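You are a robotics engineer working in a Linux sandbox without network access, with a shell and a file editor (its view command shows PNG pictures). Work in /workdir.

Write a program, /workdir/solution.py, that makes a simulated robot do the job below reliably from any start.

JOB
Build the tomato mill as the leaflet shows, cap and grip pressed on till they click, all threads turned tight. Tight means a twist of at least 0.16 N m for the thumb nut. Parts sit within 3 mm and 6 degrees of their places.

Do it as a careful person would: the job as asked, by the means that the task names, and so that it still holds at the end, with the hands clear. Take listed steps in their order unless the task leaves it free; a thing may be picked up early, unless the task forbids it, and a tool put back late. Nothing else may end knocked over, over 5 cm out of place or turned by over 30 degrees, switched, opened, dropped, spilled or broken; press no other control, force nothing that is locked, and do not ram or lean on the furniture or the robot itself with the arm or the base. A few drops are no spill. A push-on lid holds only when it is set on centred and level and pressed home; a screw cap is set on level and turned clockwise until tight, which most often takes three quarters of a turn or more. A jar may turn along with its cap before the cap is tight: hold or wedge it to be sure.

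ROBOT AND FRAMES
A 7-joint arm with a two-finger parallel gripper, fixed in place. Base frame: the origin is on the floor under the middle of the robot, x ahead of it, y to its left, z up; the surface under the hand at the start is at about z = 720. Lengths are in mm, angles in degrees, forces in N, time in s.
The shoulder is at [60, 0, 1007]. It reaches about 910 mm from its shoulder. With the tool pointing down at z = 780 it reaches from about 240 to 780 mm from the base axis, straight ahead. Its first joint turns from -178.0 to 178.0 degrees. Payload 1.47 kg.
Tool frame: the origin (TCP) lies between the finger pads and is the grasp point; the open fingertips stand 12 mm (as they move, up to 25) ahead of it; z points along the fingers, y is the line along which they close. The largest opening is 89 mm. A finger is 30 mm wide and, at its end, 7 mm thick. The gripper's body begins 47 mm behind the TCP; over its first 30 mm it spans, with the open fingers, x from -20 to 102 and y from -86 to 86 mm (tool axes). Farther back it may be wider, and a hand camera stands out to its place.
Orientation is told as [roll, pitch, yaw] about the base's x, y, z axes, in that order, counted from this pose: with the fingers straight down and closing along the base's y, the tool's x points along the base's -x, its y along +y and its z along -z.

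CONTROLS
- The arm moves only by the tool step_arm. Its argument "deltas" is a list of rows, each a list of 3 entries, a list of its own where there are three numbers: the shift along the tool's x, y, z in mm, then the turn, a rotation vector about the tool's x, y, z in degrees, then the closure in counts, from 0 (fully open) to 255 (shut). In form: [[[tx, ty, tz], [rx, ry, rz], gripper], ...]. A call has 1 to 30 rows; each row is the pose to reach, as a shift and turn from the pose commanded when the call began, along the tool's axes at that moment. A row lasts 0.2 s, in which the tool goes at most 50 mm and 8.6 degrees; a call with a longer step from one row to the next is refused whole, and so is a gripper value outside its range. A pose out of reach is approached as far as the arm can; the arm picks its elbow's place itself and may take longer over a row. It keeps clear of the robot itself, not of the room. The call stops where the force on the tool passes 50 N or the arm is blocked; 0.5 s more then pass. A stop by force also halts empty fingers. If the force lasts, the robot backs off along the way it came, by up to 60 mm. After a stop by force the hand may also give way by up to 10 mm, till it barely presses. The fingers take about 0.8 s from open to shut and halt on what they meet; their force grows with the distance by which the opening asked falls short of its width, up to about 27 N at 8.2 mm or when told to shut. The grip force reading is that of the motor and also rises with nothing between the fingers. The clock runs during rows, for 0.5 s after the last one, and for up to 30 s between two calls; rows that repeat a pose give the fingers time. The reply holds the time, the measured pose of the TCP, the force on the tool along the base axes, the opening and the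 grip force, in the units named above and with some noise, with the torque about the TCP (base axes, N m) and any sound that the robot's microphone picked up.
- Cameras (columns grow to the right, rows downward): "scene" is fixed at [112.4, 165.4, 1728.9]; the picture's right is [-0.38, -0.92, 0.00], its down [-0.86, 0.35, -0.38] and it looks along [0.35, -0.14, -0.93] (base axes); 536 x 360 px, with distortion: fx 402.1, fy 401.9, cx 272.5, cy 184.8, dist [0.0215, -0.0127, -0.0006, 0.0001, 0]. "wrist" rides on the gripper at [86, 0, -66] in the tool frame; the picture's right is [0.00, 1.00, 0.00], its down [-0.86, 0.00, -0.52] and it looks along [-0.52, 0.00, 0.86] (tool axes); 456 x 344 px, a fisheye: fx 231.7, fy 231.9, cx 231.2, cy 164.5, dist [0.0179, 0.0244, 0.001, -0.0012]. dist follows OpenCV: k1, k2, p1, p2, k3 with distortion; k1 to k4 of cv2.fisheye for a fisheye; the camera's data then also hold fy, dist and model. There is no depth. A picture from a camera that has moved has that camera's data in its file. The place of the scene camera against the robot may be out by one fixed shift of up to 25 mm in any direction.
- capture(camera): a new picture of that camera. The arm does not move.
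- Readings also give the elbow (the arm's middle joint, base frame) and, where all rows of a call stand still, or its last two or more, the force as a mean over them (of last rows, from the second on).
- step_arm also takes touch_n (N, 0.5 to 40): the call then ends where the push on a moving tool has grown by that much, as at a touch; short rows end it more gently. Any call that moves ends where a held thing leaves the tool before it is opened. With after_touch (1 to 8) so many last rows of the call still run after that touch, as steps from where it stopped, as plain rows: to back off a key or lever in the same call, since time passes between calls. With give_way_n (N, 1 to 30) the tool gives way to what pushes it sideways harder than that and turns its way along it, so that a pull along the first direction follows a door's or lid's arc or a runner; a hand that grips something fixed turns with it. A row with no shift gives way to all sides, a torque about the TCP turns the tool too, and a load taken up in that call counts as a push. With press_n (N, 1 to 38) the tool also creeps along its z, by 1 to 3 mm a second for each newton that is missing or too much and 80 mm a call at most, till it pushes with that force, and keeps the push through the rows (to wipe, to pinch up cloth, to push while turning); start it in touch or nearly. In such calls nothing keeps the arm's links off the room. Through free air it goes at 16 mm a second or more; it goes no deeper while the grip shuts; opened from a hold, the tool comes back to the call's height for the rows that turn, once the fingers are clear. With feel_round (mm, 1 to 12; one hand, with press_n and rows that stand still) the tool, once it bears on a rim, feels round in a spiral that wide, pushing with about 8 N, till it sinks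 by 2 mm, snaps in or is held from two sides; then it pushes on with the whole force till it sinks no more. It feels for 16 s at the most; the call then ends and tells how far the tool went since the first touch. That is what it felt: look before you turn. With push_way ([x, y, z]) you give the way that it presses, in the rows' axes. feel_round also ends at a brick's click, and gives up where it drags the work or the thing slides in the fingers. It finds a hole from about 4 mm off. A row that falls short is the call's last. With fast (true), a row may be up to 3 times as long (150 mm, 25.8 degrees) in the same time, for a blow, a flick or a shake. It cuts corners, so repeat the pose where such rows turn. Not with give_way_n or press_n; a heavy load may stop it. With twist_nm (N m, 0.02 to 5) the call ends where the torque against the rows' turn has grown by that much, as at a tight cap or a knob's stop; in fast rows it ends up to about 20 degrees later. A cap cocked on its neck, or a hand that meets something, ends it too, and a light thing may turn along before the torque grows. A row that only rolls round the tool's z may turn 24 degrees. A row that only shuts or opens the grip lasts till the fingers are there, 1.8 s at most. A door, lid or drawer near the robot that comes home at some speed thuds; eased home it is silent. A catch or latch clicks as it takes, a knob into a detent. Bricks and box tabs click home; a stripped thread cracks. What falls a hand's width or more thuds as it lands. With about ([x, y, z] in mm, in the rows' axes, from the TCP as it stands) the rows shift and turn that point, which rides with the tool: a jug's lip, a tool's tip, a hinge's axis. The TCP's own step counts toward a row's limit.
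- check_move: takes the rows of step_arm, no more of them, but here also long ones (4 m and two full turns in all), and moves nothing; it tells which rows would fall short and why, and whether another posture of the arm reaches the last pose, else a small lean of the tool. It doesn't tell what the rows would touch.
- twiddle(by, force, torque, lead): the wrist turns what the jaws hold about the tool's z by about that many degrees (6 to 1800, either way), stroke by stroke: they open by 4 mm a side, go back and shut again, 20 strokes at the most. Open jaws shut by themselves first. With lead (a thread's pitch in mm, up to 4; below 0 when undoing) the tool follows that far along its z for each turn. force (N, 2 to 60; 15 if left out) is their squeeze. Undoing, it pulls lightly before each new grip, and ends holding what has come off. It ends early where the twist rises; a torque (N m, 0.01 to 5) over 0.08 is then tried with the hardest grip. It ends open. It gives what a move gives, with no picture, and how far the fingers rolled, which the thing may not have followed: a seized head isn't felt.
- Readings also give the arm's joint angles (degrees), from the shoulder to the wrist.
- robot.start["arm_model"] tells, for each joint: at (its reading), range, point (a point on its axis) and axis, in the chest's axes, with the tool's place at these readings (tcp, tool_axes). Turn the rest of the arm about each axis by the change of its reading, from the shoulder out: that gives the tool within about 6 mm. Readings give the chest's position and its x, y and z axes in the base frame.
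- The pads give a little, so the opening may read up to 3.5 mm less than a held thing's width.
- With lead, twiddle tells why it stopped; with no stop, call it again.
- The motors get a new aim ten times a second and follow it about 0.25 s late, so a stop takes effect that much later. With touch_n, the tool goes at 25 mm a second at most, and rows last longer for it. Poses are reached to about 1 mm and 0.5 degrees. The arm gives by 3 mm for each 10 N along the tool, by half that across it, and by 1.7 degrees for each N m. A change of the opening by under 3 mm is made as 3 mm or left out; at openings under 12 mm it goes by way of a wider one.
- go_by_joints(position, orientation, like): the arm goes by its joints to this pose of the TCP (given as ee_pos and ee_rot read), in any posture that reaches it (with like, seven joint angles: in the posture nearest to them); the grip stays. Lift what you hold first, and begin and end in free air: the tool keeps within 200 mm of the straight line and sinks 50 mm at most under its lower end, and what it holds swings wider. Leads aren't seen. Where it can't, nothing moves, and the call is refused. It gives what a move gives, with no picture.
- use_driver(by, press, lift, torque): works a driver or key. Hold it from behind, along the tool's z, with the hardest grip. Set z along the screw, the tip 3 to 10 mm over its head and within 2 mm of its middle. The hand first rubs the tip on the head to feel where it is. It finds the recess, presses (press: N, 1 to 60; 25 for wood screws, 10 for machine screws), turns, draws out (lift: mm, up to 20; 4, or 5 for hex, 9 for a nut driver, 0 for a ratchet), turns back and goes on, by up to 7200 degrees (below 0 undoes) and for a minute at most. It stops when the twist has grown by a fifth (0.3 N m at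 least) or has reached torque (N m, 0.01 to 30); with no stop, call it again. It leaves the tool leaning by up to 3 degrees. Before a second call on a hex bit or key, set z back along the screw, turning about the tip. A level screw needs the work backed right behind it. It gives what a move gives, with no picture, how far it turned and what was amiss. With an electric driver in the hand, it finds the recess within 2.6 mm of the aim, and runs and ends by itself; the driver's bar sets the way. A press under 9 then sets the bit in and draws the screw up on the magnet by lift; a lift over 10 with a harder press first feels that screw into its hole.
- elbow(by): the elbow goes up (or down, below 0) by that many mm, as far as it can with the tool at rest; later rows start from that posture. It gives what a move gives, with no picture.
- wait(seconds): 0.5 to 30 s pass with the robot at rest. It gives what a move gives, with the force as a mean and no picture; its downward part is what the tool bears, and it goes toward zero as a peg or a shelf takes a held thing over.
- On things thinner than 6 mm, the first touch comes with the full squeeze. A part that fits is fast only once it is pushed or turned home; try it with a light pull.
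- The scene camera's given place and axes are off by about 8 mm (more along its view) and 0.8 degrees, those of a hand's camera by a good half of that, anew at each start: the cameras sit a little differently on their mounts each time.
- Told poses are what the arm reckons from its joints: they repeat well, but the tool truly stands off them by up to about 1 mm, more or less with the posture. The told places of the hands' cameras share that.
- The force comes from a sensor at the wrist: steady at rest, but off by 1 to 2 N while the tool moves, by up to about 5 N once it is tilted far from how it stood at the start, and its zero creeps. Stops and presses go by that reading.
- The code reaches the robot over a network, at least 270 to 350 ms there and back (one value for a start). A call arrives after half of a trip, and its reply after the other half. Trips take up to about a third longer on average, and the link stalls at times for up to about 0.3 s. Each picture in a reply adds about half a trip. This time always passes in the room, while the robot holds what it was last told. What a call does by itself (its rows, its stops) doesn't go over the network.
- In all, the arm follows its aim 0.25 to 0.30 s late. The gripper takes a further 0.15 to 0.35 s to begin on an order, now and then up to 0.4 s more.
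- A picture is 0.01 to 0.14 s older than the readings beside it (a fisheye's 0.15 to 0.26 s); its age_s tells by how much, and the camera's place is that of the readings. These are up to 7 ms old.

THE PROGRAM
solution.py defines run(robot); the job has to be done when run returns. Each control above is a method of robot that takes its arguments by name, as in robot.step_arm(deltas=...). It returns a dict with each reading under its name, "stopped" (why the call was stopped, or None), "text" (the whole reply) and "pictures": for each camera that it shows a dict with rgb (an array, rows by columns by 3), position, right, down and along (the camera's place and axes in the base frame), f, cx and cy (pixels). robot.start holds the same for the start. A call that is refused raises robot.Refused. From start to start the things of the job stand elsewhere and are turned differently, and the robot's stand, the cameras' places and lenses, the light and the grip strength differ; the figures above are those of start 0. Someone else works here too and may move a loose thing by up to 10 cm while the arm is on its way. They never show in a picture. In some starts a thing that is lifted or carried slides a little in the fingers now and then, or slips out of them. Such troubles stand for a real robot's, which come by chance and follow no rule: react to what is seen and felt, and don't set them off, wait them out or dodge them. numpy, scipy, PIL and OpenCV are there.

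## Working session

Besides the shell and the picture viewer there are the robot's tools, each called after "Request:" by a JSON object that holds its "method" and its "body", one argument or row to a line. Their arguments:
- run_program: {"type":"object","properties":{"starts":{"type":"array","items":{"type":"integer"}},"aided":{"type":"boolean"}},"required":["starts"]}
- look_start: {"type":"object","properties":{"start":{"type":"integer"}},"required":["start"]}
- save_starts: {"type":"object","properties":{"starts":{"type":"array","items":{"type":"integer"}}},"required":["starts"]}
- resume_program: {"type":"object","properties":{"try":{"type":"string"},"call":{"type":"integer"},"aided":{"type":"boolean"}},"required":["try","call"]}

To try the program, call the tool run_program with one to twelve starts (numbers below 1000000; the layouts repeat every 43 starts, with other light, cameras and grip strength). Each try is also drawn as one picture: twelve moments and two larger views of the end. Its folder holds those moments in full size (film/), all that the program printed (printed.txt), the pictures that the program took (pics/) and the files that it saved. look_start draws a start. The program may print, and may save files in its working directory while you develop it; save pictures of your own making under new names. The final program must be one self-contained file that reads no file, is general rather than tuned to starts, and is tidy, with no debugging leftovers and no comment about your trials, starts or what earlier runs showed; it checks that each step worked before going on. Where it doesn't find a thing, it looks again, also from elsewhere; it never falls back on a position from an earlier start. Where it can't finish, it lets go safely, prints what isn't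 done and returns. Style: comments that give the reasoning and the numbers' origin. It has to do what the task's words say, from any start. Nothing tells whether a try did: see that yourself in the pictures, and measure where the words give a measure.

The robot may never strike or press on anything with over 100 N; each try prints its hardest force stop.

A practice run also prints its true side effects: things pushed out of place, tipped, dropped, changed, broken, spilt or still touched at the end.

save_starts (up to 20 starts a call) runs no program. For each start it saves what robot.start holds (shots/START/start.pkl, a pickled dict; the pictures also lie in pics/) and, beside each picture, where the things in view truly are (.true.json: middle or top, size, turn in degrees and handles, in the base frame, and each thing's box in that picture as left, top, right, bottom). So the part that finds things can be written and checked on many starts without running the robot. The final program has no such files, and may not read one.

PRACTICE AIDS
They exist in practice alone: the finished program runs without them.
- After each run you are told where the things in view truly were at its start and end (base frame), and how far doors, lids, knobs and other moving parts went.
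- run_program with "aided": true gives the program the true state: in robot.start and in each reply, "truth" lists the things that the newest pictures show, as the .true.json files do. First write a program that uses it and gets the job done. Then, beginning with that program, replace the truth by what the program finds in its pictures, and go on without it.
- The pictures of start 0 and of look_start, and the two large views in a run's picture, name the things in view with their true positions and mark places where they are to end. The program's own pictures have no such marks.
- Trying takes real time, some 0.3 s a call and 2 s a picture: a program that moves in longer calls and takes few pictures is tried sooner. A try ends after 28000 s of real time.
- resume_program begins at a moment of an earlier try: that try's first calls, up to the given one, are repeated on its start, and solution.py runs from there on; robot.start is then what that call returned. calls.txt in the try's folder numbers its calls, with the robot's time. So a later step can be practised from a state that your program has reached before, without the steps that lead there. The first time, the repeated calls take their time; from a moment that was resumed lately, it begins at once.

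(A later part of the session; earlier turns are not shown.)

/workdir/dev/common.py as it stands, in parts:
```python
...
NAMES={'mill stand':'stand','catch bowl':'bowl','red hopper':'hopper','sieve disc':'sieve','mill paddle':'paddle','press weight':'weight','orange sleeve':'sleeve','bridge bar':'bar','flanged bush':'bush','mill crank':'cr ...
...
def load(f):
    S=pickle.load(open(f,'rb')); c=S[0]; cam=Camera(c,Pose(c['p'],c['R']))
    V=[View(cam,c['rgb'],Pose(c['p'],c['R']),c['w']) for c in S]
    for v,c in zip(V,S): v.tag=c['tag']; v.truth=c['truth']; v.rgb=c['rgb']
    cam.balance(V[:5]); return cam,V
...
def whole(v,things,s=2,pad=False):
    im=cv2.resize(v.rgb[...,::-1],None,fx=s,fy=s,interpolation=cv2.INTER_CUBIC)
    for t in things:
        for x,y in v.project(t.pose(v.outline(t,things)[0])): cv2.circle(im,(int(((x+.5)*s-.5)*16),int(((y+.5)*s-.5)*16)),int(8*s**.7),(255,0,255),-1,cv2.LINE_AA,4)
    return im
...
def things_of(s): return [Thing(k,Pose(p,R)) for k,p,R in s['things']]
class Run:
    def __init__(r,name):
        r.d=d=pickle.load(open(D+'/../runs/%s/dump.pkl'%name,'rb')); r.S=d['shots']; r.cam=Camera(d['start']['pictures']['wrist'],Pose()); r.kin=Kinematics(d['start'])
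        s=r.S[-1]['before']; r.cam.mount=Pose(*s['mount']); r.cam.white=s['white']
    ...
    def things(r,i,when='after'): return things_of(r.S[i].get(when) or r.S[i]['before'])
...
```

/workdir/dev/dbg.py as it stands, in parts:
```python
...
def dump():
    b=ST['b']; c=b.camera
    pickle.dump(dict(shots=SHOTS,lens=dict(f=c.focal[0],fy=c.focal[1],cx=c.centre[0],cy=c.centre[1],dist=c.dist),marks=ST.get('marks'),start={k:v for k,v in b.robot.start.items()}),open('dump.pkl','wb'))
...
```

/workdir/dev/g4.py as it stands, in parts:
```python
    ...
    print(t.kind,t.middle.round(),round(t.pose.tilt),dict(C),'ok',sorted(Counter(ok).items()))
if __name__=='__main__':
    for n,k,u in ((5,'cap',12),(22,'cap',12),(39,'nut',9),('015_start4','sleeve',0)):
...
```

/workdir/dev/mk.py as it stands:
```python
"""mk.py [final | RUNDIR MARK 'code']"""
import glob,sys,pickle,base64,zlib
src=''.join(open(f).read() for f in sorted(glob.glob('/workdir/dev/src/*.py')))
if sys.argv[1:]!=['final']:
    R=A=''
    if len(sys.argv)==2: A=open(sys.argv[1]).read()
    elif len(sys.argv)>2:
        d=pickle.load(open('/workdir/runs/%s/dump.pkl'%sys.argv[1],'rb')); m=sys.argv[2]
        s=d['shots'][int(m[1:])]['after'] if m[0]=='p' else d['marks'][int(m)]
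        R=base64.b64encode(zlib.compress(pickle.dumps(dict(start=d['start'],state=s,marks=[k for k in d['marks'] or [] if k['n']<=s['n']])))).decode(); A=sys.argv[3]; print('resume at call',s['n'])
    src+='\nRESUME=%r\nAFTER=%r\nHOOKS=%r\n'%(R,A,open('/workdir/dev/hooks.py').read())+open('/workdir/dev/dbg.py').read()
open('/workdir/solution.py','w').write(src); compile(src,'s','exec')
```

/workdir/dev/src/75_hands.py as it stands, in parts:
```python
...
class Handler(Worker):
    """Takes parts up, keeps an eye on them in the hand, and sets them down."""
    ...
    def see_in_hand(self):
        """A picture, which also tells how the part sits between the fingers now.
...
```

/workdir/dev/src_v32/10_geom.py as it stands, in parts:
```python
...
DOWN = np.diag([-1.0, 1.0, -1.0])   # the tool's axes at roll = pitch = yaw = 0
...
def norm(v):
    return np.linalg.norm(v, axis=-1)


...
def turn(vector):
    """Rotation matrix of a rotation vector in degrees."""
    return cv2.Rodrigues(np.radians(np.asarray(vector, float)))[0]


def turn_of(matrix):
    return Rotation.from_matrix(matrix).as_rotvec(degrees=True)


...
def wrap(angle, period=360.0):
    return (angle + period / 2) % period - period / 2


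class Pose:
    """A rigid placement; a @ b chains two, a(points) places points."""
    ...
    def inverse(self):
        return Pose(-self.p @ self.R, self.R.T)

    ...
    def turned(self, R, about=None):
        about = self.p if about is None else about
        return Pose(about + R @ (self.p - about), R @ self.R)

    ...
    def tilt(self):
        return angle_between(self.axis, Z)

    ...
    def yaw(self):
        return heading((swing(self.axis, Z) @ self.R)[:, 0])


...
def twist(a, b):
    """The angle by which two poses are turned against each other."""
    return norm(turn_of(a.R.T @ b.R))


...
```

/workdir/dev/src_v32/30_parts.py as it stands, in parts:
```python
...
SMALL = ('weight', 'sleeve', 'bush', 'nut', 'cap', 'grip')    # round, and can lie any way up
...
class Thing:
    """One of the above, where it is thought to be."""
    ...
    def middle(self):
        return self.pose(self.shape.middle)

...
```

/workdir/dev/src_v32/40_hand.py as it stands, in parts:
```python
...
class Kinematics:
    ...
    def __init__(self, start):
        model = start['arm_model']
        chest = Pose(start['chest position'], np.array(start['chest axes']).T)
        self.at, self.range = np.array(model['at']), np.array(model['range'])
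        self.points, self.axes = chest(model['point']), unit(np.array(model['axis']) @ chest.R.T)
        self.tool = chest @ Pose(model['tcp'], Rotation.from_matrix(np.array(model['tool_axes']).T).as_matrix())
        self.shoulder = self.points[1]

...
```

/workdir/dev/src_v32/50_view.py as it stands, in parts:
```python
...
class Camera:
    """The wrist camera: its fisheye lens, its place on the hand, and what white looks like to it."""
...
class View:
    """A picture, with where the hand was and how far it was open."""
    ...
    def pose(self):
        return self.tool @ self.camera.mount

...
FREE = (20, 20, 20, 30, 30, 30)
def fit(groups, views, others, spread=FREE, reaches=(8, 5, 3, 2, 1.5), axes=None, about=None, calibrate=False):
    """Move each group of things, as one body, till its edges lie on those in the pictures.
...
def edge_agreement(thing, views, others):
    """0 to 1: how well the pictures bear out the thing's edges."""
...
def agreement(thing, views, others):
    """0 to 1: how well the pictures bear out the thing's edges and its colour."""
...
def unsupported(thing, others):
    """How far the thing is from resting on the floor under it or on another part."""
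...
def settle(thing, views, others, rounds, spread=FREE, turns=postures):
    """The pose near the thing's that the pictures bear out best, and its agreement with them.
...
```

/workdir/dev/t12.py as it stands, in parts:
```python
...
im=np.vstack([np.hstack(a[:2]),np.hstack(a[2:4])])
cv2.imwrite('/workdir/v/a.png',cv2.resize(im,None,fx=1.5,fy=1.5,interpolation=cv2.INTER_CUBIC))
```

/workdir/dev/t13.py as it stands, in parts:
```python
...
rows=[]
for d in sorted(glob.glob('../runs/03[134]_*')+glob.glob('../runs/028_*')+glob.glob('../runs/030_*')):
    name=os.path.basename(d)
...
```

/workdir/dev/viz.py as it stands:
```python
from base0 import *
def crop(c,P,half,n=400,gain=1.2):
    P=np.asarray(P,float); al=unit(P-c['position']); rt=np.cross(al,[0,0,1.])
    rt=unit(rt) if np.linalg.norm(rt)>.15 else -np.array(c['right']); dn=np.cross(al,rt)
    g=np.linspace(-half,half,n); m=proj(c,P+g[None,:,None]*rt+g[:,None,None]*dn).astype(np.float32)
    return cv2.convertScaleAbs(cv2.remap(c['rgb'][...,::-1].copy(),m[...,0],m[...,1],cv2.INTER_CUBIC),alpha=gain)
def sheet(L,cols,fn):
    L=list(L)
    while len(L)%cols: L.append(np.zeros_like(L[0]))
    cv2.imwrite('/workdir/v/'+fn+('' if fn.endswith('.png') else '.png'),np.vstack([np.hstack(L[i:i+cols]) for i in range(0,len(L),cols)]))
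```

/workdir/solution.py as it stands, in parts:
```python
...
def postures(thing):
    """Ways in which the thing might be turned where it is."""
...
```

```bash
cd /workdir/dev; python mk.py final; cd /workdir/runs; awk '$1=="#46"{f=1} f{print}' 036_start1007/log.txt | cut -c1-230; paste <(sed -n 44,76p 035_start1007/calls.txt) <(sed -n 44,76p 036_start1007/calls.txt)
```

```text
  #46 125s go_b  p [39.8 579.4 909.0] F [0.0 0.3 -0.1] T [-0.03 -0.01 0.01] w 88.8 q [90 24 3 95 -1 61 -59]  
  #47 picture 15
  #48 130s go_b  p [38.7 579.4 909.2] F [-0.1 0.2 -0.1] T [-0.02 -0.02 0.02] w 88.8 q [92 24 1 95 -0 61 60]  
  #49 picture 16
locate hopper [39.3 579.3 762.7] tilt 0.0 yaw 95.3 err [0.3 -0.7 0.7] true tilt 0 yaw 95 sc [0.80 0.82] (1.9s)
plan lean 0 cost 0.7 tool [0.0 68.6 58.7] open 25 goal [250.3 434.8 787.5] tilt 0 (0.1s)
  #50 134s step1  p [38.9 579.4 909.2] F [-0.2 0.3 0.1] T [-0.03 -0.04 0.02] w 25.1 q [92 24 1 95 -0 61 60]  
  #51 137s go_b  p [122.6 586.9 836.4] F [-0.3 0.8 -0.4] T [-0.11 -0.03 0.04] w 25.1 q [76 35 3 91 17 61 -26]  
  #52 picture 17
  #53 139s step1  p [116.1 586.8 818.2] F [-0.3 0.5 -0.2] T [-0.06 -0.05 0.04] w 25.1 q [77 36 3 92 17 58 -26]  
  #54 142s step12 {'touch_n': 5} p [107.5 585.6 788.4] F [-0.1 0.3 -0.1] T [-0.04 -0.03 0.03] w 25.1 q [77 38 4 94 18 54 -26]  
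  #55 144s step1  p [107.7 585.5 788.5] F [0.3 0.6 -0.3] T [0.00 0.07 0.01] w 5.0 q [77 38 4 94 18 54 -27]  
  #56 146s step5  p [107.7 585.4 833.1] F [0.0 0.8 -2.5] T [-0.09 -0.17 0.04] w 5.0 q [76 34 4 92 17 59 -24]  
  #57 148s go_b  p [309.1 470.8 978.6] F [0.4 0.7 -2.5] T [-0.02 -0.09 0.03] w 5.0 q [59 25 -0 80 8 90 -64]  
  #58 picture 18
see_in_hand d [-0.18 1.01 0.71] rot [-1.2 -0.4 0.1] sc 0.77 hopper [251.3 435.6 951.7] tilt 1.4 yaw -58.8 err [0.3 0.6 0.7] true tilt 1 yaw 121 (2.2s)
see_mill d [0.01 0.34 -0.01] sc 0.68 stand [250.3 435.2 808.3] tilt 0.0 yaw 51.5 err [0.3 0.2 0.3] true tilt 0 yaw -129 (0.5s)
  #59 154s go_b  p [303.4 392.1 933.8] F [-0.3 0.9 -2.7] T [-0.22 -0.17 0.03] w 5.0 q [50 1 1 123 22 58 -13]  
  #60 picture 19
see_in_hand d [-0.09 0.02 -0.01] rot [0.1 0.0 -0.0] sc 0.79 hopper [250.0 434.5 908.3] tilt 0.2 yaw -128.6 err [1.0 -0.5 0.3] true tilt 0 yaw 52 (2.2s)
see_mill d [0.03 0.00 -0.04] sc 0.72 stand [250.3 435.2 808.3] tilt 0.0 yaw 51.4 err [0.3 0.2 0.3] true tilt 0 yaw -129 (0.7s)
  #61 158s step1  p [303.7 392.2 910.7] F [-0.2 0.6 -3.1] T [-0.17 -0.14 0.04] w 5.0 q [50 2 1 125 23 55 -14]  
  #62 165s step30 {'touch_n': 6, 'give_way_n': 1.5} p [303.9 392.8 863.5] F [-0.2 0.6 -2.5] T [-0.19 -0.18 0.02] w 5.0 q [49 7 2 128 26 48 -18]  
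  #63 169s step14 {'touch_n': 6, 'give_way_n': 1.5} p [303.8 392.7 844.8] F [-0.9 -0.3 2.4] T [-0.06 0.13 0.00] w 5.0 q [49 9 2 129 27 45 -20]  
   sunk to -0.8
lower hopper True left [0.1 0.1 -0.8] (0.0s)
  #64 171s step1  p [304.0 392.5 844.6] F [-0.3 0.6 -0.5] T [-0.07 -0.02 0.03] w 13.9 q [49 9 2 129 27 45 -20]  
  #65 173s step5  p [308.3 388.1 861.6] F [-0.1 0.5 -0.3] T [-0.06 -0.01 0.02] w 13.9 q [49 7 2 128 26 48 -19]  
  #66 174s step1  p [315.5 382.3 890.1] F [-0.1 0.3 -0.2] T [-0.03 -0.02 0.01] w 13.9 q [48 4 1 127 24 52 -18]  
  #67 176s step1  p [315.4 382.5 890.0] F [-0.2 0.4 0.0] T [-0.07 -0.04 0.02] w 88.8 q [48 4 1 126 24 52 -18]  
  #68 179s go_b  p [250.3 435.3 966.8] F [0.1 0.0 0.0] T [0.00 0.01 0.02] w 88.8 q [55 1 12 116 -0 63 -60]  
  #69 picture 20
  #70 183s go_b  p [250.1 435.4 966.9] F [-0.2 -0.2 -0.4] T [0.03 -0.04 0.01] w 88.8 q [54 1 12 116 -0 63 60]  
  #71 picture 21
see_mill d [0.28 -0.12 0.03] sc 0.67 stand [250.6 435.0 808.3] tilt 0.0 yaw 51.4 err [0.6 0.0 0.3] true tilt 0 yaw -129 (0.6s)
inspect True off [-0.2 0.4 0.5] sc 0.70 hopper [250.4 435.5 820.8] tilt 0.0 yaw -128.4 err [0.4 0.5 0.8] true tilt 0 yaw 52 (1.6s)
44 122.6 s go_by_joints	44 120.8 s go_by_joints
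45 122.9 s capture	45 121.1 s capture
46 126.3 s go_by_joints	46 124.7 s go_by_joints
47 126.7 s capture	47 125.0 s capture
48 130.4 s go_by_joints	48 129.5 s go_by_joints
49 130.7 s capture	49 129.9 s capture
50 135.3 s step_arm	50 133.8 s step_arm
51 138.3 s go_by_joints	51 136.7 s go_by_joints
52 138.6 s capture	52 137.1 s capture
53 140.1 s step_arm	53 138.6 s step_arm
54 143.6 s step_arm	54 141.9 s step_arm
55 145.2 s step_arm	55 143.6 s step_arm
56 147.1 s step_arm	56 145.5 s step_arm
57 149.4 s go_by_joints	57 147.9 s go_by_joints
58 149.8 s capture	58 148.2 s capture
59 155.0 s go_by_joints	59 153.9 s go_by_joints
60 155.4 s capture	60 154.2 s capture
61 159.7 s go_by_joints	61 158.4 s step_arm
62 160.1 s capture	62 165.3 s step_arm
63 163.5 s step_arm	63 168.9 s step_arm
64 166.2 s step_arm	64 171.2 s step_arm
65 171.2 s step_arm	65 173.1 s step_arm
66 176.3 s step_arm	66 174.2 s step_arm
67 182.4 s step_arm	67 176.3 s step_arm
68 183.7 s step_arm	68 178.6 s go_by_joints
69 186.0 s step_arm	69 178.9 s capture
70 187.8 s step_arm	70 182.7 s go_by_joints
71 188.9 s step_arm	71 183.0 s capture
72 191.0 s step_arm	
73 193.3 s go_by_joints	
74 193.7 s capture	
75 197.4 s go_by_joints	
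76 197.7 s capture	
```

```bash
cd /workdir/dev; cat > t14.py <<'E'
from common import *
import json
r=Run('036_start1007'); st=r.d['start']
tool0=Pose(st['ee_pos'],Rotation.from_euler('xyz',st['ee_rot'],degrees=True).as_matrix()@DOWN)
nom=Camera(st['pictures']['wrist'],tool0).mount
def view(n,w,run='035_start1007'):
    j=json.load(open(f'../runs/{run}/pics/{n:03d}_wrist.json')); rgb=cv2.imread(f'../runs/{run}/pics/{n:03d}_wrist.png')[...,::-1].copy()
    eye=Pose(j['position'],Rotation.from_matrix(np.array([j[k] for k in('right','down','along')]).T).as_matrix())
    v=View(r.cam,rgb,eye@nom.inverse(),w); v.rgb=rgb; return v
if __name__=='__main__':
    T=r.things(18,'before'); ih=Pose(*r.S[18]['before']['in_hand']); ims=[]
    print('in_hand',ih.p,turn_of(ih.R))
    class B: pass
    for n in (75,78,80):
        v=view(n,5); print(n,'tool',v.tool.p.round(1))
        b=B(); b.things=T; b.in_hand=ih; b.check_grip=lambda:0; b.arm=B(); b.arm.width=5; b.span=5
        v.load=[Thing('hopper',v.tool@ih)]; b.look=lambda:v
        Handler.see_in_hand(b); h=v.load[0]; v.load=[]
        print('  d',(b.in_hand(h.shape.middle)-ih(h.shape.middle)).round(2),turn_of(b.in_hand.R@ih.R.T).round(1),'sc',edge_agreement(h,[v],T).round(2),h.middle.round(1),h.pose.tilt.round(1),h.pose.yaw.round(1))
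        ih=b.in_hand
        f=Thing('hopper',h.pose); fit([[f]],[v],T,FREE,(8,6,4,3,2,1.5,1.5))
        g=v.tool.inverse()@f.pose
        print('  free',(g(h.shape.middle)-ih(h.shape.middle)).round(2),turn_of(g.R@ih.R.T).round(1),'sc',edge_agreement(f,[v],T).round(2),f.middle.round(1),f.pose.tilt.round(1),f.pose.yaw.round(1))
        ims.append(whole(v,[h]+T[:1]))
    cv2.imwrite('/workdir/v/a.png',np.vstack([np.hstack(ims[:2]),np.hstack([ims[2],whole(r.view(19),[Thing('hopper',r.view(19).tool@Pose(*r.S[19]['after']['in_hand']))]+T[:1])])]))
E
OMP_NUM_THREADS=1 python t14.py
```

```text
in_hand [  0.         -47.99830344  76.26164244] [  0.         177.95259187 -27.07166504]
75 tool [309.8 470.  979. ]
  d [0.08 1.33 6.89] [-1.3  0.1 -0. ] sc 0.72 [250.8 433.7 946.2] 1.4 -58.4
  free [-0.16 -0.09  0.37] [ 0.  -0.7 -1. ] sc 0.78 [250.7 433.5 945.9] 1.4 -57.2
78 tool [305.9 390.1 939.4]
  d [0.69 1.22 5.64] [-2.7  1.9 -0.6] sc 0.6 [250.9 434.5 902.5] 3.1 -128.6
  free [ 0.3  -0.37  1.15] [ 1.2 -2.9 -2.9] sc 0.79 [250.6 435.2 901.6] 1.5 -124.9
80 tool [307.8 389.9 941.6]
  d [0.04 0.31 0.1 ] [-0.5  0.1 -0. ] sc 0.6 [251.5 434.8 907.9] 0.4 -129.0
  free [ 0.28 -0.57  1.24] [ 1.5 -3.  -2.9] sc 0.81 [250.9 435.6 907. ] 2.1 -125.3
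```

View /workdir/v/a.png

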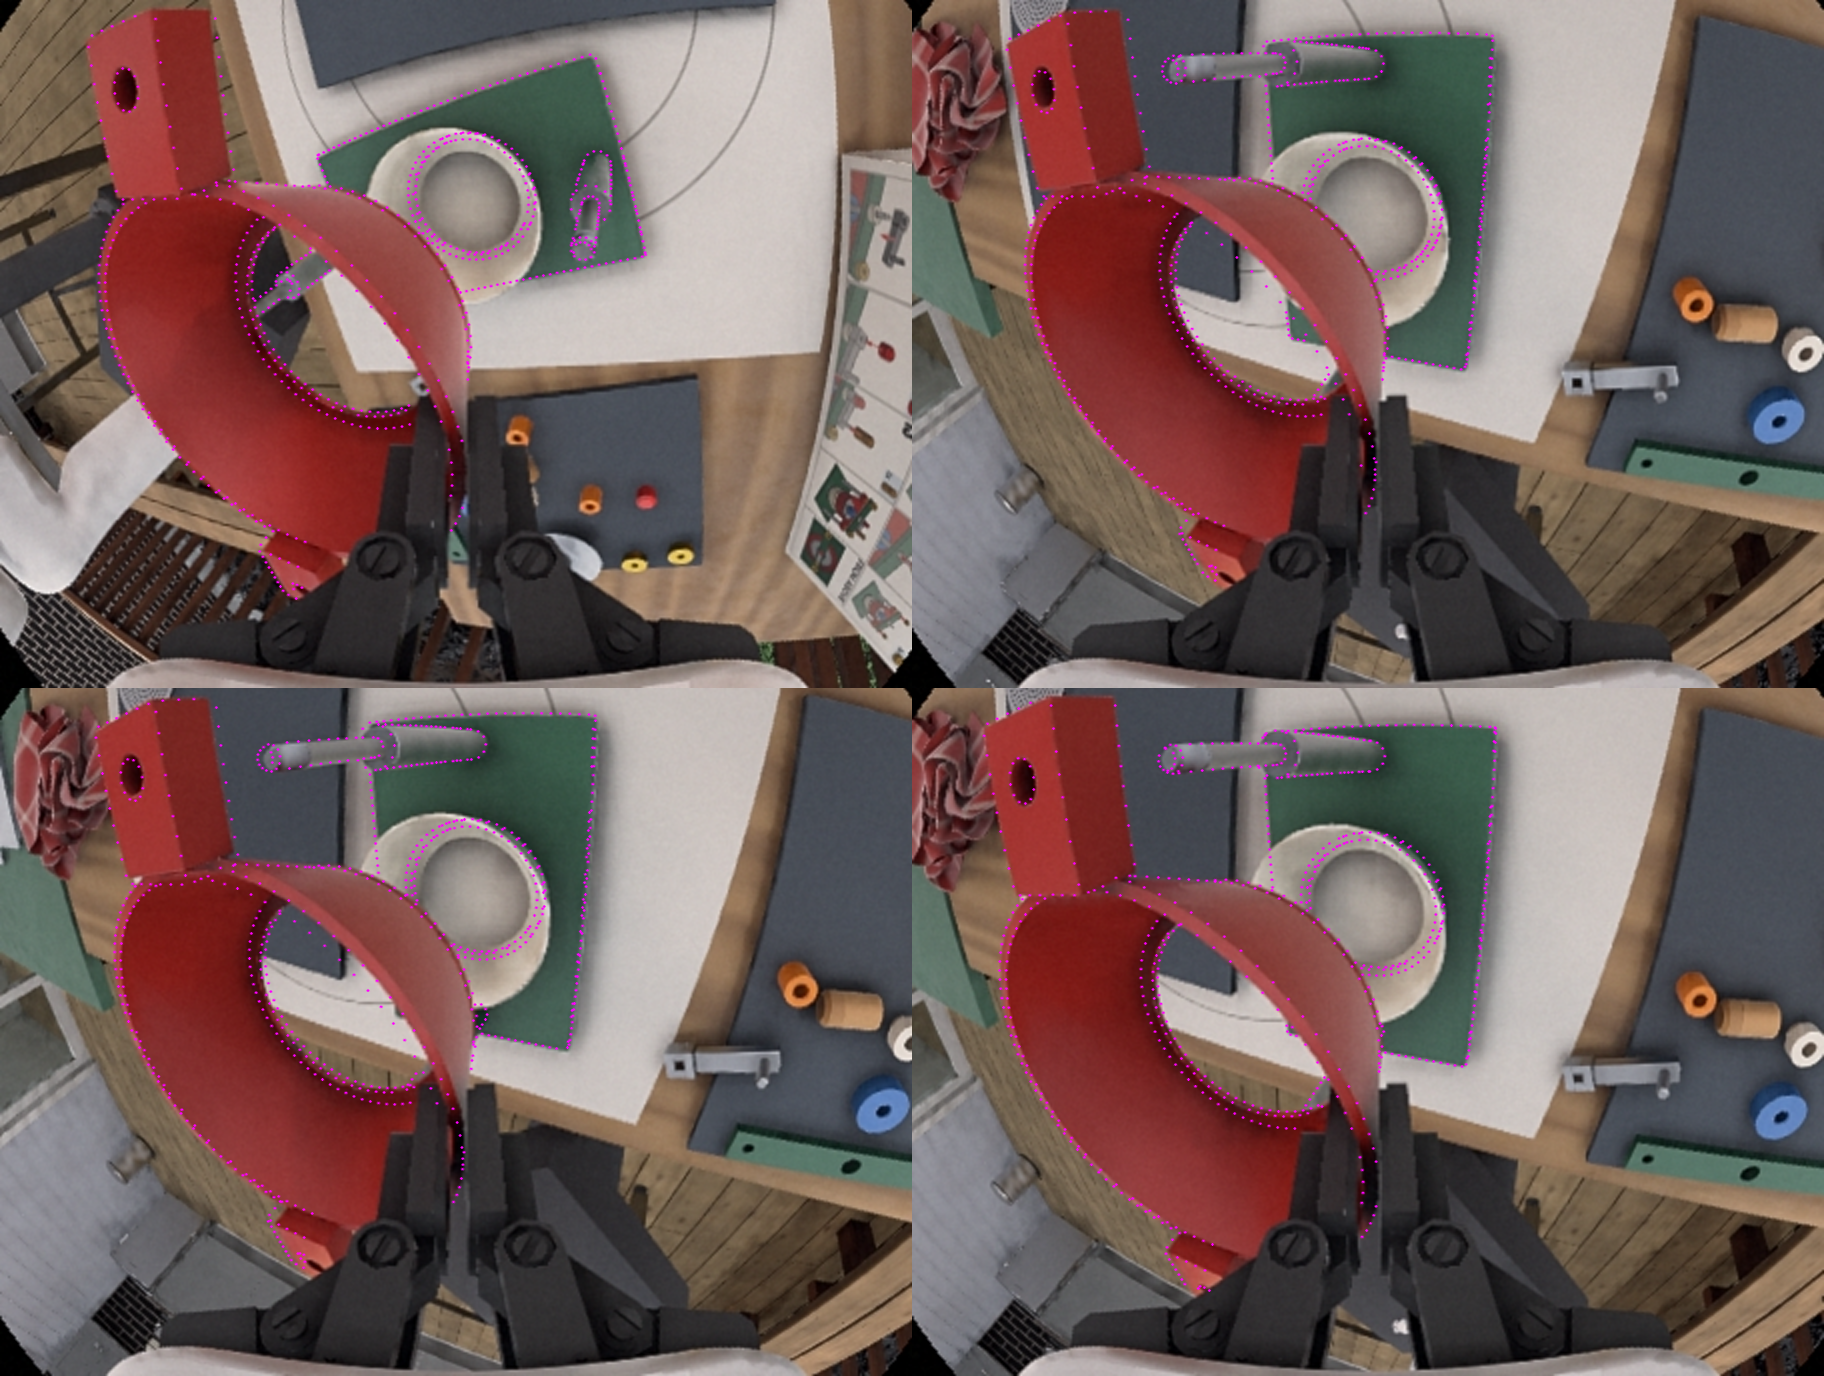

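```bash
cd /workdir/dev; cat > t15.py <<'E'
from common import *
rows=[]
for d in sorted(glob.glob('../runs/03[134]_*')+glob.glob('../runs/028_*')+glob.glob('../runs/030_*')+glob.glob('../runs/027_*')):
    name=os.path.basename(d)
    if not os.path.exists(d+'/dump.pkl'): continue
    r=Run(name)
    for i,s in enumerate(r.S):
        a=s.get('after')
        if not a or not s['before']['held'] or a['held']!=s['before']['held'] or a['held'] in SMALL: continue
        v=r.view(i); th=Thing(a['held'],v.tool@Pose(*a['in_hand'])); T=things_of(a)
        tt=[t for t in s['truth'] or [] if NAMES.get(t['name'])==th.kind]
        if not tt: continue
        t=tt[0]; f=Thing(th.kind,th.pose); fit([[f]],[v],T,(4,4,4,5,5,5),(8,6,4,3,2,1.5))
        e,g=edge_agreement(th,[v],T),edge_agreement(f,[v],T)
        rows.append((name,s['n'],th.kind,e,g,norm((th.middle-t['centre'])[:2]),norm((f.middle-t['centre'])[:2]),wrap(th.pose.yaw-t['yaw'],180),wrap(f.pose.yaw-t['yaw'],180),th.pose.tilt-t['tilt'],f.pose.tilt-t['tilt'],norm(f.middle-th.middle),twist(f.pose,th.pose)))
pickle.dump(rows,open('t15.pkl','wb'))
for k in sorted({r[2] for r in rows}):
    R=[r for r in rows if r[2]==k]; A=np.array([r[3:] for r in R]); pc=lambda x:np.percentile(x,(50,90,100)).round(2)
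    print(k,len(R),'gain',pc(A[:,1]-A[:,0]),'xy firm',pc(A[:,2]),'free',pc(A[:,3]),'| yaw',pc(abs(A[:,4])),pc(abs(A[:,5])),'| tilt',pc(abs(A[:,6])),pc(abs(A[:,7])),'| moved',pc(A[:,8]),pc(A[:,9]))
    for r in sorted(R,key=lambda r:r[3]-r[4])[:5]: print('    ',r[:2],np.round(r[3:],2))
E
OMP_NUM_THREADS=1 timeout 550 python t15.py
```

```text
bar 254 gain [0.02 0.1  0.48] xy firm [0.92 1.69 3.8 ] free [0.82 2.2  7.53] | yaw [0.23 0.51 3.44] [0.26 0.94 4.56] | tilt [ 0.39 10.58 14.58] [ 0.49  8.6  13.74] | moved [0.51 2.23 6.6 ] [0.53 2.64 8.71]
     ('027_start9', 268) [ 0.35  0.83  1.2   1.46 -0.38 -0.07  0.48  0.13  3.59  1.05]
     ('027_start9', 292) [ 0.14  0.42  0.71  1.3  -0.26  1.29 11.48  7.4   1.39  4.39]
     ('027_start9', 333) [ 0.18  0.44  1.4   0.75 -0.5   3.06 10.39  8.43  2.47  6.12]
     ('027_start9', 280) [ 0.18  0.45  1.55  1.   -0.33  3.11 10.58  8.49  2.85  5.99]
     ('027_start9', 326) [ 0.17  0.43  0.38  0.59 -0.17  1.52 10.68  7.38  2.32  3.75]
bowl 116 gain [0.03 0.09 0.12] xy firm [1.33 2.19 3.69] free [1.66 2.46 3.63] | yaw [61.75 89.35 89.9 ] [61.4  89.1  89.88] | tilt [0.57 1.19 2.4 ] [0.5  0.92 1.23] | moved [1.6  4.43 5.86] [0.88 1.56 3.84]
     ('028_start27', 33) [  0.54   0.66   2.65   1.77 -47.3  -47.07   1.65   0.7    5.17   1.8 ]
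     ('031_start24', 35) [  0.59   0.7    1.59   2.19 -26.31 -26.33  -0.42   0.6    4.92   1.03]
     ('028_start39', 34) [  0.51   0.62   0.91   2.73 -74.41 -74.53  -1.5   -0.19   4.43   1.51]
     ('033_start234', 30) [ 0.55  0.66  1.69  1.66 48.9  46.56  0.59  0.42  1.34  3.25]
     ('027_start12', 33) [  0.49   0.6    2.62   1.75 -24.92 -25.77  -1.74  -0.23   4.93   2.06]
crank 124 gain [0.01 0.03 0.18] xy firm [0.64 1.19 4.54] free [1.06 2.02 3.31] | yaw [0.3  0.76 6.22] [0.28 0.6  3.04] | tilt [0.5  1.13 7.52] [ 0.62  1.86 10.68] | moved [0.98 2.17 3.5 ] [ 0.58  2.02 11.04]
     ('030_start29', 121) [0.57 0.75 4.54 3.23 6.22 0.74 7.52 1.84 1.4  7.86]
     ('027_start39', 424) [ 0.65  0.77  1.14  1.32 -0.31 -0.74  1.91  0.3   2.56  1.77]
     ('027_start39', 426) [ 0.77  0.86  1.08  1.13 -0.11 -0.38 -1.77 -0.27  1.66  1.95]
     ('027_start36', 340) [ 0.65  0.73  0.42  1.55 -1.47  1.72  0.56 -2.13  2.02  6.22]
     ('033_start247', 356) [ 0.73  0.8   0.85  1.77 -0.2  -0.39  0.4   1.37  1.82  1.21]
hopper 118 gain [0.01 0.03 0.07] xy firm [0.75 1.34 2.07] free [0.79 1.47 2.07] | yaw [0.28 0.61 0.84] [0.25 0.55 0.75] | tilt [0.34 0.77 0.98] [0.28 0.63 0.79] | moved [0.25 0.51 0.75] [0.23 0.55 0.84]
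     ('034_start349', 58) [ 0.7   0.77  0.56  0.84  0.41  0.06 -0.38 -0.75  0.69  0.58]
     ('034_start356', 59) [ 0.75  0.81  1.15  0.54 -0.07 -0.28  0.98  0.63  0.65  0.43]
     ('031_start4', 59) [ 0.7   0.75  0.63  1.12  0.01 -0.25  0.56  0.34  0.64  0.44]
     ('031_start4', 61) [ 0.66  0.71  1.05  1.25  0.12 -0.2   0.14  0.3   0.51  0.49]
     ('034_start349', 60) [ 0.7   0.74  0.81  0.33  0.21 -0.41  0.26  0.66  0.51  0.84]
paddle 121 gain [0.   0.02 0.05] xy firm [0.57 1.26 2.84] free [0.53 1.3  3.85] | yaw [ 0.3   1.   14.95] [0.38 0.93 9.81] | tilt [0.24 0.53 0.98] [0.31 0.54 1.38] | moved [0.32 0.66 1.27] [0.46 0.85 7.85]
     ('031_start17', 114) [ 0.72  0.77  0.7   0.65 -5.8   0.63  0.41  0.76  0.51  6.44]
     ('034_start363', 114) [0.85 0.89 0.68 0.52 3.9  0.34 0.12 0.41 0.42 3.57]
     ('033_start254', 119) [0.81 0.84 0.87 0.98 5.1  0.04 0.23 0.21 0.25 5.07]
     ('034_start363', 112) [0.84 0.87 0.5  0.47 4.1  0.07 0.24 0.25 0.28 4.03]
     ('033_start249', 109) [ 0.76  0.79  0.19  0.53 -0.3   0.28  0.39  0.22  0.8   0.83]
sieve 119 gain [0.04 0.09 0.13] xy firm [0.81 1.58 3.12] free [0.87 1.95 3.12] | yaw [53.3  65.18 88.5 ] [53.38 65.16 88.5 ] | tilt [0.2  0.73 8.  ] [1.15 1.66 5.16] | moved [0.77 1.33 3.71] [1.24 1.67 3.78]
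     ('034_start353', 85) [  0.7    0.83   0.89   1.83 -44.8  -44.83   0.1    1.58   1.06   1.54]
     ('033_start249', 84) [  0.65   0.78   1.13   2.09 -66.4  -66.4    0.14   1.36   1.32   1.47]
     ('031_start20', 87) [ 0.73  0.85  1.02  0.15 12.3  12.3  -0.9   0.05  1.17  1.06]
     ('028_start0', 85) [  0.67   0.78   0.81   2.68 -60.3  -60.32   0.     1.41   2.16   1.41]
     ('027_start14', 85) [  0.67   0.78   1.67   3.1  -54.2  -54.2    0.22   1.04   1.7    0.88]
```

```bash
cd /workdir/dev; cat > t16.py <<'E'
from t14 import *
T=r.things(21,'before'); print([t.kind for t in T])
hop=[t for t in T if t.kind=='hopper'][0]; O=[t for t in T if t is not hop]
V=[view(n,88.8) for n in (95,98)]
t0=time.time(); b,sc=settle(hop,V,O,8); print('settle',b.middle.round(1),b.pose.tilt,b.pose.yaw,sc,time.time()-t0)
res=[]
for a in range(0,360,45):
  for l in (20,40):
    f=Thing('hopper',hop.pose.turned(turn(turn(Z*a)@X*l),hop.middle)); fit([[f]],V,O,FREE,(24,16,9,6,4,3,2))
    print(a,l,f.middle.round(1),f.pose.tilt.round(),f.pose.yaw.round(),agreement(f,V,O).round(2),round(unsupported(f,O),1),round(time.time()-t0,1)); res.append((agreement(f,V,O),f))
f=max(res,key=lambda p:p[0])[1]
cv2.imwrite('/workdir/v/a.png',np.hstack([whole(v,[f]+O[:1]) for v in V]))
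E
OMP_NUM_THREADS=1 python t16.py
```

```text
['stand', 'board', 'board', 'leaflet', 'paddle', 'sieve', 'bar', 'weight', 'sleeve', 'sleeve', 'nut', 'nut', 'cap', 'bush', 'crank', 'grip', 'bowl', 'hopper']
settle [272.1 444.4 830.6] 31.341628460863966 -115.75989626507503 0.6032310794204208 41.6942195892334
0 20 [272.1 444.4 830.6] 31.0 -116.0 0.6 0.9 42.2
0 40 [270.1 440.1 829.1] 36.0 -122.0 0.38 1.5 42.8
45 20 [258.9 437.3 818.6] 25.0 -128.0 0.16 2.1 43.4
45 40 [259.3 437.7 817.7] 26.0 -127.0 0.17 2.4 43.9
90 20 [255.  433.3 823.4] 27.0 -134.0 0.15 1.1 44.5
90 40 [254.1 436.7 820.9] 27.0 -124.0 0.15 2.5 45.1
135 20 [257.5 430.6 825.7] 26.0 -133.0 0.15 0.4 45.7
135 40 [267.  433.4 817.3] 44.0 -133.0 0.2 2.0 46.3
180 20 [257.1 430.4 821.7] 23.0 -132.0 0.15 1.4 46.8
180 40 [254.8 444.  819.2] 49.0 -123.0 0.13 2.0 47.5
225 20 [252.7 432.9 828.1] 17.0 -129.0 0.12 0.6 48.0
225 40 [251.  431.5 817.2] 23.0 -134.0 0.12 0.2 48.6
270 20 [261.2 447.8 822.7] 26.0 -123.0 0.26 0.4 49.2
270 40 [258.9 432.3 830.5] 50.0 -131.0 0.14 4.6 49.8
315 20 [270.2 445.5 831.3] 30.0 -119.0 0.45 0.8 50.4
315 40 [259.1 437.8 823.9] 41.0 -114.0 0.28 0.3 51.0
```

```bash
cd /workdir; cmp solution.py dev/final_v33.py && echo "solution.py = final v33"
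cd runs; grep -c feel_round 02[78]*/log.txt 03[0134]*/log.txt | grep -v ':0'; for f in $(grep -l feel_round 02[78]*/log.txt 03[0134]*/log.txt); do echo $f; grep -E 'feel_round|sunk to|^lower|^inspect' $f | grep -A4 -B1 feel_round | sed 's/ q \[[^]]*\]//; s/ T \[[^]]*\]//; s/{.*}//' | cut -c1-200; done | head -90
```

```text
solution.py = final v33
027_start10/log.txt:1
027_start11/log.txt:1
027_start12/log.txt:1
027_start14/log.txt:18
027_start6/log.txt:1
027_start9/log.txt:4
028_start15/log.txt:1
028_start17/log.txt:2
028_start19/log.txt:2
028_start27/log.txt:1
028_start3/log.txt:1
028_start39/log.txt:1
028_start6/log.txt:1
028_start8/log.txt:1
031_start17/log.txt:1
031_start21/log.txt:2
031_start23/log.txt:1
031_start24/log.txt:1
031_start25/log.txt:2
031_start26/log.txt:4
031_start28/log.txt:1
031_start4/log.txt:2
031_start8/log.txt:1
033_start250/log.txt:1
033_start252/log.txt:3
033_start253/log.txt:1
033_start256/log.txt:1
033_start257/log.txt:1
034_start348/log.txt:1
034_start351/log.txt:1
034_start353/log.txt:1
034_start354/log.txt:1
034_start356/log.txt:1
034_start360/log.txt:1
034_start363/log.txt:1
034_start366/log.txt:1
034_start381/log.txt:1
027_start10/log.txt
   sunk to 8.3
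  #273 646s step2  p [402.5 370.6 910.7] F [-0.8 0.3 1.2] w 25.5 STOP stopped in row 2: it sank and bears again, or is held from two sides; the commanded pose is now the measured one the tool went sin
   sunk to 0.5
lower bush True left [0.5 -2.3 0.5] (0.0s)
inspect True off [-0.3 -0.4 0.6] sc 0.76 bush [402.0 372.5 884.9] tilt 0.0 yaw -137.3 err [-0.0 0.5 0.9] true tilt 0 yaw -6 (1.3s)
   sunk to 8.5
027_start11/log.txt
   sunk to 10.1
  #276 647s step2  p [343.9 366.7 910.0] F [-0.5 -0.2 1.1] w 24.9 STOP stopped in row 2: it sank and bears again, or is held from two sides; the commanded pose is now the measured one the tool went si
   sunk to 0.1
lower bush True left [0.6 -1.6 0.1] (0.0s)
inspect True off [-0.4 -1.2 0.2] sc 0.79 bush [342.9 366.4 884.4] tilt 0.0 yaw -120.5 err [-0.1 -0.6 0.4] true tilt 0 yaw -88 (1.5s)
   sunk to 9.4
027_start12/log.txt
   sunk to 10.2
  #332 764s step2  p [378.8 378.9 910.5] F [0.3 -0.5 0.7] w 24.8 STOP stopped in row 2: it sank and bears again, or is held from two sides; the commanded pose is now the measured one the tool went sin
   sunk to 1.2
lower bush True left [-0.8 0.8 1.2] (0.0s)
inspect True off [-1.1 0.7 0.3] sc 0.72 bush [378.9 378.9 884.4] tilt 0.0 yaw -134.9 err [-0.1 0.9 0.4] true tilt 0 yaw -27 (2.3s)
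   sunk to 8.9
027_start14/log.txt
   sunk to 18.9
  #145 353s step2  p [333.8 369.1 866.9] F [-3.2 -4.1 7.9] w 39.6  the tool went since the first touch: [-0.4, 1.9, -0.1]
   sunk to 18.8
  #147 372s step2  p [332.2 364.6 866.7] F [-0.3 2.0 7.1] w 39.6  the tool went since the first touch: [-1.7, -4.3, 0.1]
   sunk to 18.9
lower weight False left [0.0 -1.3 118.4] (0.1s)
   sunk to 19.1
  #158 423s step2  p [332.7 368.6 866.8] F [-2.9 -3.3 7.8] w 39.6  the tool went since the first touch: [0.3, 2.1, -0.1]
   sunk to 19.1
  #160 442s step2  p [329.8 364.8 866.7] F [1.7 2.2 5.2] w 39.6  the tool went since the first touch: [-3.3, -4.0, 0.1]
   sunk to 19.0
lower weight False left [-2.2 -0.7 118.9] (0.1s)
   sunk to 19.4
  #171 492s step2  p [331.1 368.0 866.7] F [0.5 -1.1 5.4] w 39.6  the tool went since the first touch: [0.2, 1.9, -0.1]
   sunk to 19.0
  #173 511s step2  p [329.0 367.0 866.9] F [3.2 -1.9 6.4] w 39.6  the tool went since the first touch: [-2.7, -1.3, 0.2]
   sunk to 19.1
lower weight False left [-2.0 1.3 119.2] (0.1s)
   sunk to 19.4
  #185 563s step2  p [328.9 367.5 866.9] F [3.1 -3.4 7.1] w 39.6  the tool went since the first touch: [-1.9, 0.6, 0.1]
   sunk to 19.2
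  #187 582s step2  p [328.8 363.5 867.0] F [-0.2 2.9 6.2] w 38.9  the tool went since the first touch: [-0.9, -4.1, 0.2]
   sunk to 19.3
lower weight False left [-0.7 -2.0 119.3] (0.1s)
   sunk to 18.1
  #198 634s step2  p [328.7 368.2 856.3] F [0.5 0.9 0.2] w 38.9 STOP stopped in row 2: it sank and bears again, or is held from two sides; the commanded pose is now the measured one the tool went sinc
   sunk to 8.4
  #200 652s step2  p [332.1 365.1 856.1] F [-2.0 3.4 6.9] w 38.9  the tool went since the first touch: [2.8, -3.1, 0.0]
   sunk to 8.1
  #202 672s step2  p [331.9 368.6 855.4] F [-3.6 -0.4 7.3] w 38.9  the tool went since the first touch: [-0.2, 2.9, -0.3]
   sunk to 7.7
lower weight False left [2.6 3.7 119.2] (0.1s)
   sunk to 17.9
  #213 723s step2  p [330.6 363.9 865.9] F [1.7 2.4 6.1] w 38.9  the tool went since the first touch: [-2.0, -4.5, 0.0]
   sunk to 17.9
  #215 742s step2  p [331.3 367.5 865.7] F [-1.3 1.0 5.7] w 38.9  the tool went since the first touch: [-0.1, 2.3, 0.0]
   sunk to 17.9
lower weight False left [0.0 0.9 118.3] (0.1s)
   sunk to 0.5
lower weight True left [-0.1 -0.1 0.5] (0.0s)
--
   sunk to 4.3
  #465 1637s step2  p [317.7 364.3 928.8] F [0.5 2.8 1.0] w 20.1 STOP stopped in row 2: it sank and bears again, or is held from two sides; the commanded pose is now the measured one the tool went sin
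   sunk to 4.3
  #467 1647s step2  p [317.1 369.1 928.9] F [0.4 -1.1 1.7] w 20.1 STOP stopped in row 2: it sank and bears again, or is held from two sides; the commanded pose is now the measured one the tool went si
   sunk to 4.4
lower crank False left [0.3 1.2 50.6] (0.1s)
   sunk to 5.1
  #476 1679s step2  p [318.3 365.0 929.0] F [0.5 2.5 1.0] w 20.1 STOP stopped in row 2: it sank and bears again, or is held from two sides; the commanded pose is now the measured one the tool went sin
   sunk to 5.1
  #478 1691s step2  p [317.9 369.3 928.9] F [0.0 -1.1 1.8] w 20.1 STOP stopped in row 2: it sank and bears again, or is held from two sides; the commanded pose is now the measured one the tool went si
   sunk to 5.0
lower crank False left [1.1 1.5 51.5] (0.1s)
   sunk to 3.8
  #487 1723s step2  p [318.4 364.7 928.7] F [-0.1 2.1 1.0] w 20.1 STOP stopped in row 2: it sank and bears again, or is held from two sides; the commanded pose is now the measured one the tool went si
   sunk to 3.3
lower crank True left [1.9 -3.4 3.3] (0.0s)
inspect True off [0.5 -0.8 1.3] sc 0.54 crank [300.2 346.1 912.7] tilt 3.2 yaw -128.8 err [0.2 0.1 1.7] true tilt 4 yaw -129 (1.5s)
   sunk to 1.6
027_start6/log.txt
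   sunk to 8.8
  #261 596s step2  p [485.7 -0.8 910.0] F [0.2 0.3 0.1] w 25.6 STOP stopped in row 2: it sank and bears again, or is held from two sides; the commanded pose is now the measured one the tool went since
   sunk to 0.4
lower bush True left [-0.6 -0.1 0.4] (0.0s)
inspect True off [-0.8 0.1 -0.0] sc 0.76 bush [486.1 -0.9 884.1] tilt 0.0 yaw 179.8 err [0.1 0.1 0.1] true tilt 0 yaw -169 (1.4s)
   sunk to 8.7
027_start9/log.txt
   sunk to 22.5
```

```bash
cd /workdir/dev; cat dry.py; cd /workdir/runs/035_start1007/pics; python -c "
import cv2,numpy as np
a=[cv2.imread(f'{n:03d}_wrist.png') for n in (114,116,132,134,153,155)]
cv2.imwrite('/workdir/v/b.png',np.vstack([np.hstack(a[:3]),np.hstack(a[3:])]))
"
```

```text
"""a Builder with a perfect arm and no pictures"""
from common import *
import common
class Stop(Exception): pass
def dry(start,st,q=None,verbose=True):
    class Fake:
        class Refused(Exception): pass
    Fake.start=start
    b=Builder(Fake); b.things=things_of(st); b.mill=[b.things[k] for k in st['mill']]; b.stand=b.mill[0]; b.camera.mount=Pose(*st['mount']); b.camera.white=st['white']
    a=b.arm; say=print if verbose else (lambda *x:None)
    def line(g,*x,**k):
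        for s in np.linspace(0,1,8)[1:]:
            q=b.kinematics.solve(between(a.aim,g,s),a.q)
            if q is None: say('  LINE OUT OF REACH'); break
            a.q=q
        a.aim=a.pose=g; say('  line',g.p.round(),a.q.round()); return True
    def bj(g,q): a.aim=a.pose=g; a.q=q; say('  joints',g.p.round(),q.round()); return True
    def jaws(w): a.width=w
    a.line=line; a.by_joints=bj; a.jaws=jaws; a.wait=lambda s:None
    def take(thing,views,plan):
        a.width=plan.opening; b.go(backed(plan.pick,STAND_OFF)); line(plan.pick); b.held=thing; b.in_hand=plan.hold.tool.inverse(); b.things.remove(thing); a.width=b.span=plan.hold.width
        say('TOOK',thing.kind,plan.hold.lean); line(a.aim.shifted(Z*LIFT))
    b.take=take
    if q is not None: a.q=np.array(q,float); a.aim=a.pose=b.kinematics.forward(a.q)[0]
    return b
def why(b,goal):
    arm,kin=b.arm,b.kinematics; floor=min(arm.aim.p[2],goal.p[2])-50
    print('from',arm.aim.p.round(),arm.q.round(),'to',goal.p.round(),kin.inverse(goal))
    def bad(tool,q,margin):
        if q is None: return 'reach'
        if b.held:
            pts,gap=(tool@b.in_hand)(b.held.shape.skin(5)),margin+2
            for t in b.things:
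                if t.distance(pts,gap)<gap: return 'held-%s %.1f'%(t.kind,t.distance(pts,gap))
        for t in b.things:
            if (r:=room(tool,arm.width,[t]))<margin: return 'hand-%s %.1f'%(t.kind,r)
        for t in b.things:
            if not kin.clear(q,[t]): return 'arm-'+t.kind
    def st(a,c,q,solve):
        for s in np.linspace(0,1,int(max(norm(c.p-a.p)/12,twist(a,c)/6))+2)[1:]:
            tool=between(a,c,s); q=solve(tool,q)
            if r:=bad(tool,q,-1): return r+' at %.2f'%s
    for h in (0,800,840,880,920,960,1000,1040,1080,1120,1200):
        (a,first),(c,last)=b.raised(arm.aim,h,arm.q),b.raised(goal,h)
        if first is None or last is None: print(h,'raised',first is None,last is None); continue
        w=[('floor' if kin.forward(q)[0].p[2]<=floor else bad(kin.forward(q)[0],q,7)) for q in kin.way(first,last)]
        print(h,a.p.round(),c.p.round(),'way',[x for x in w if x][:1],'up',st(arm.aim,a,arm.q,kin.follow),'down',st(c,goal,last,kin.follow))
def guard(b):
    go=b.go
    def g(goal):
        try: return go(goal)
        except Trouble as e: print('TROUBLE',e); why(b,goal); raise Stop
    b.go=g
```

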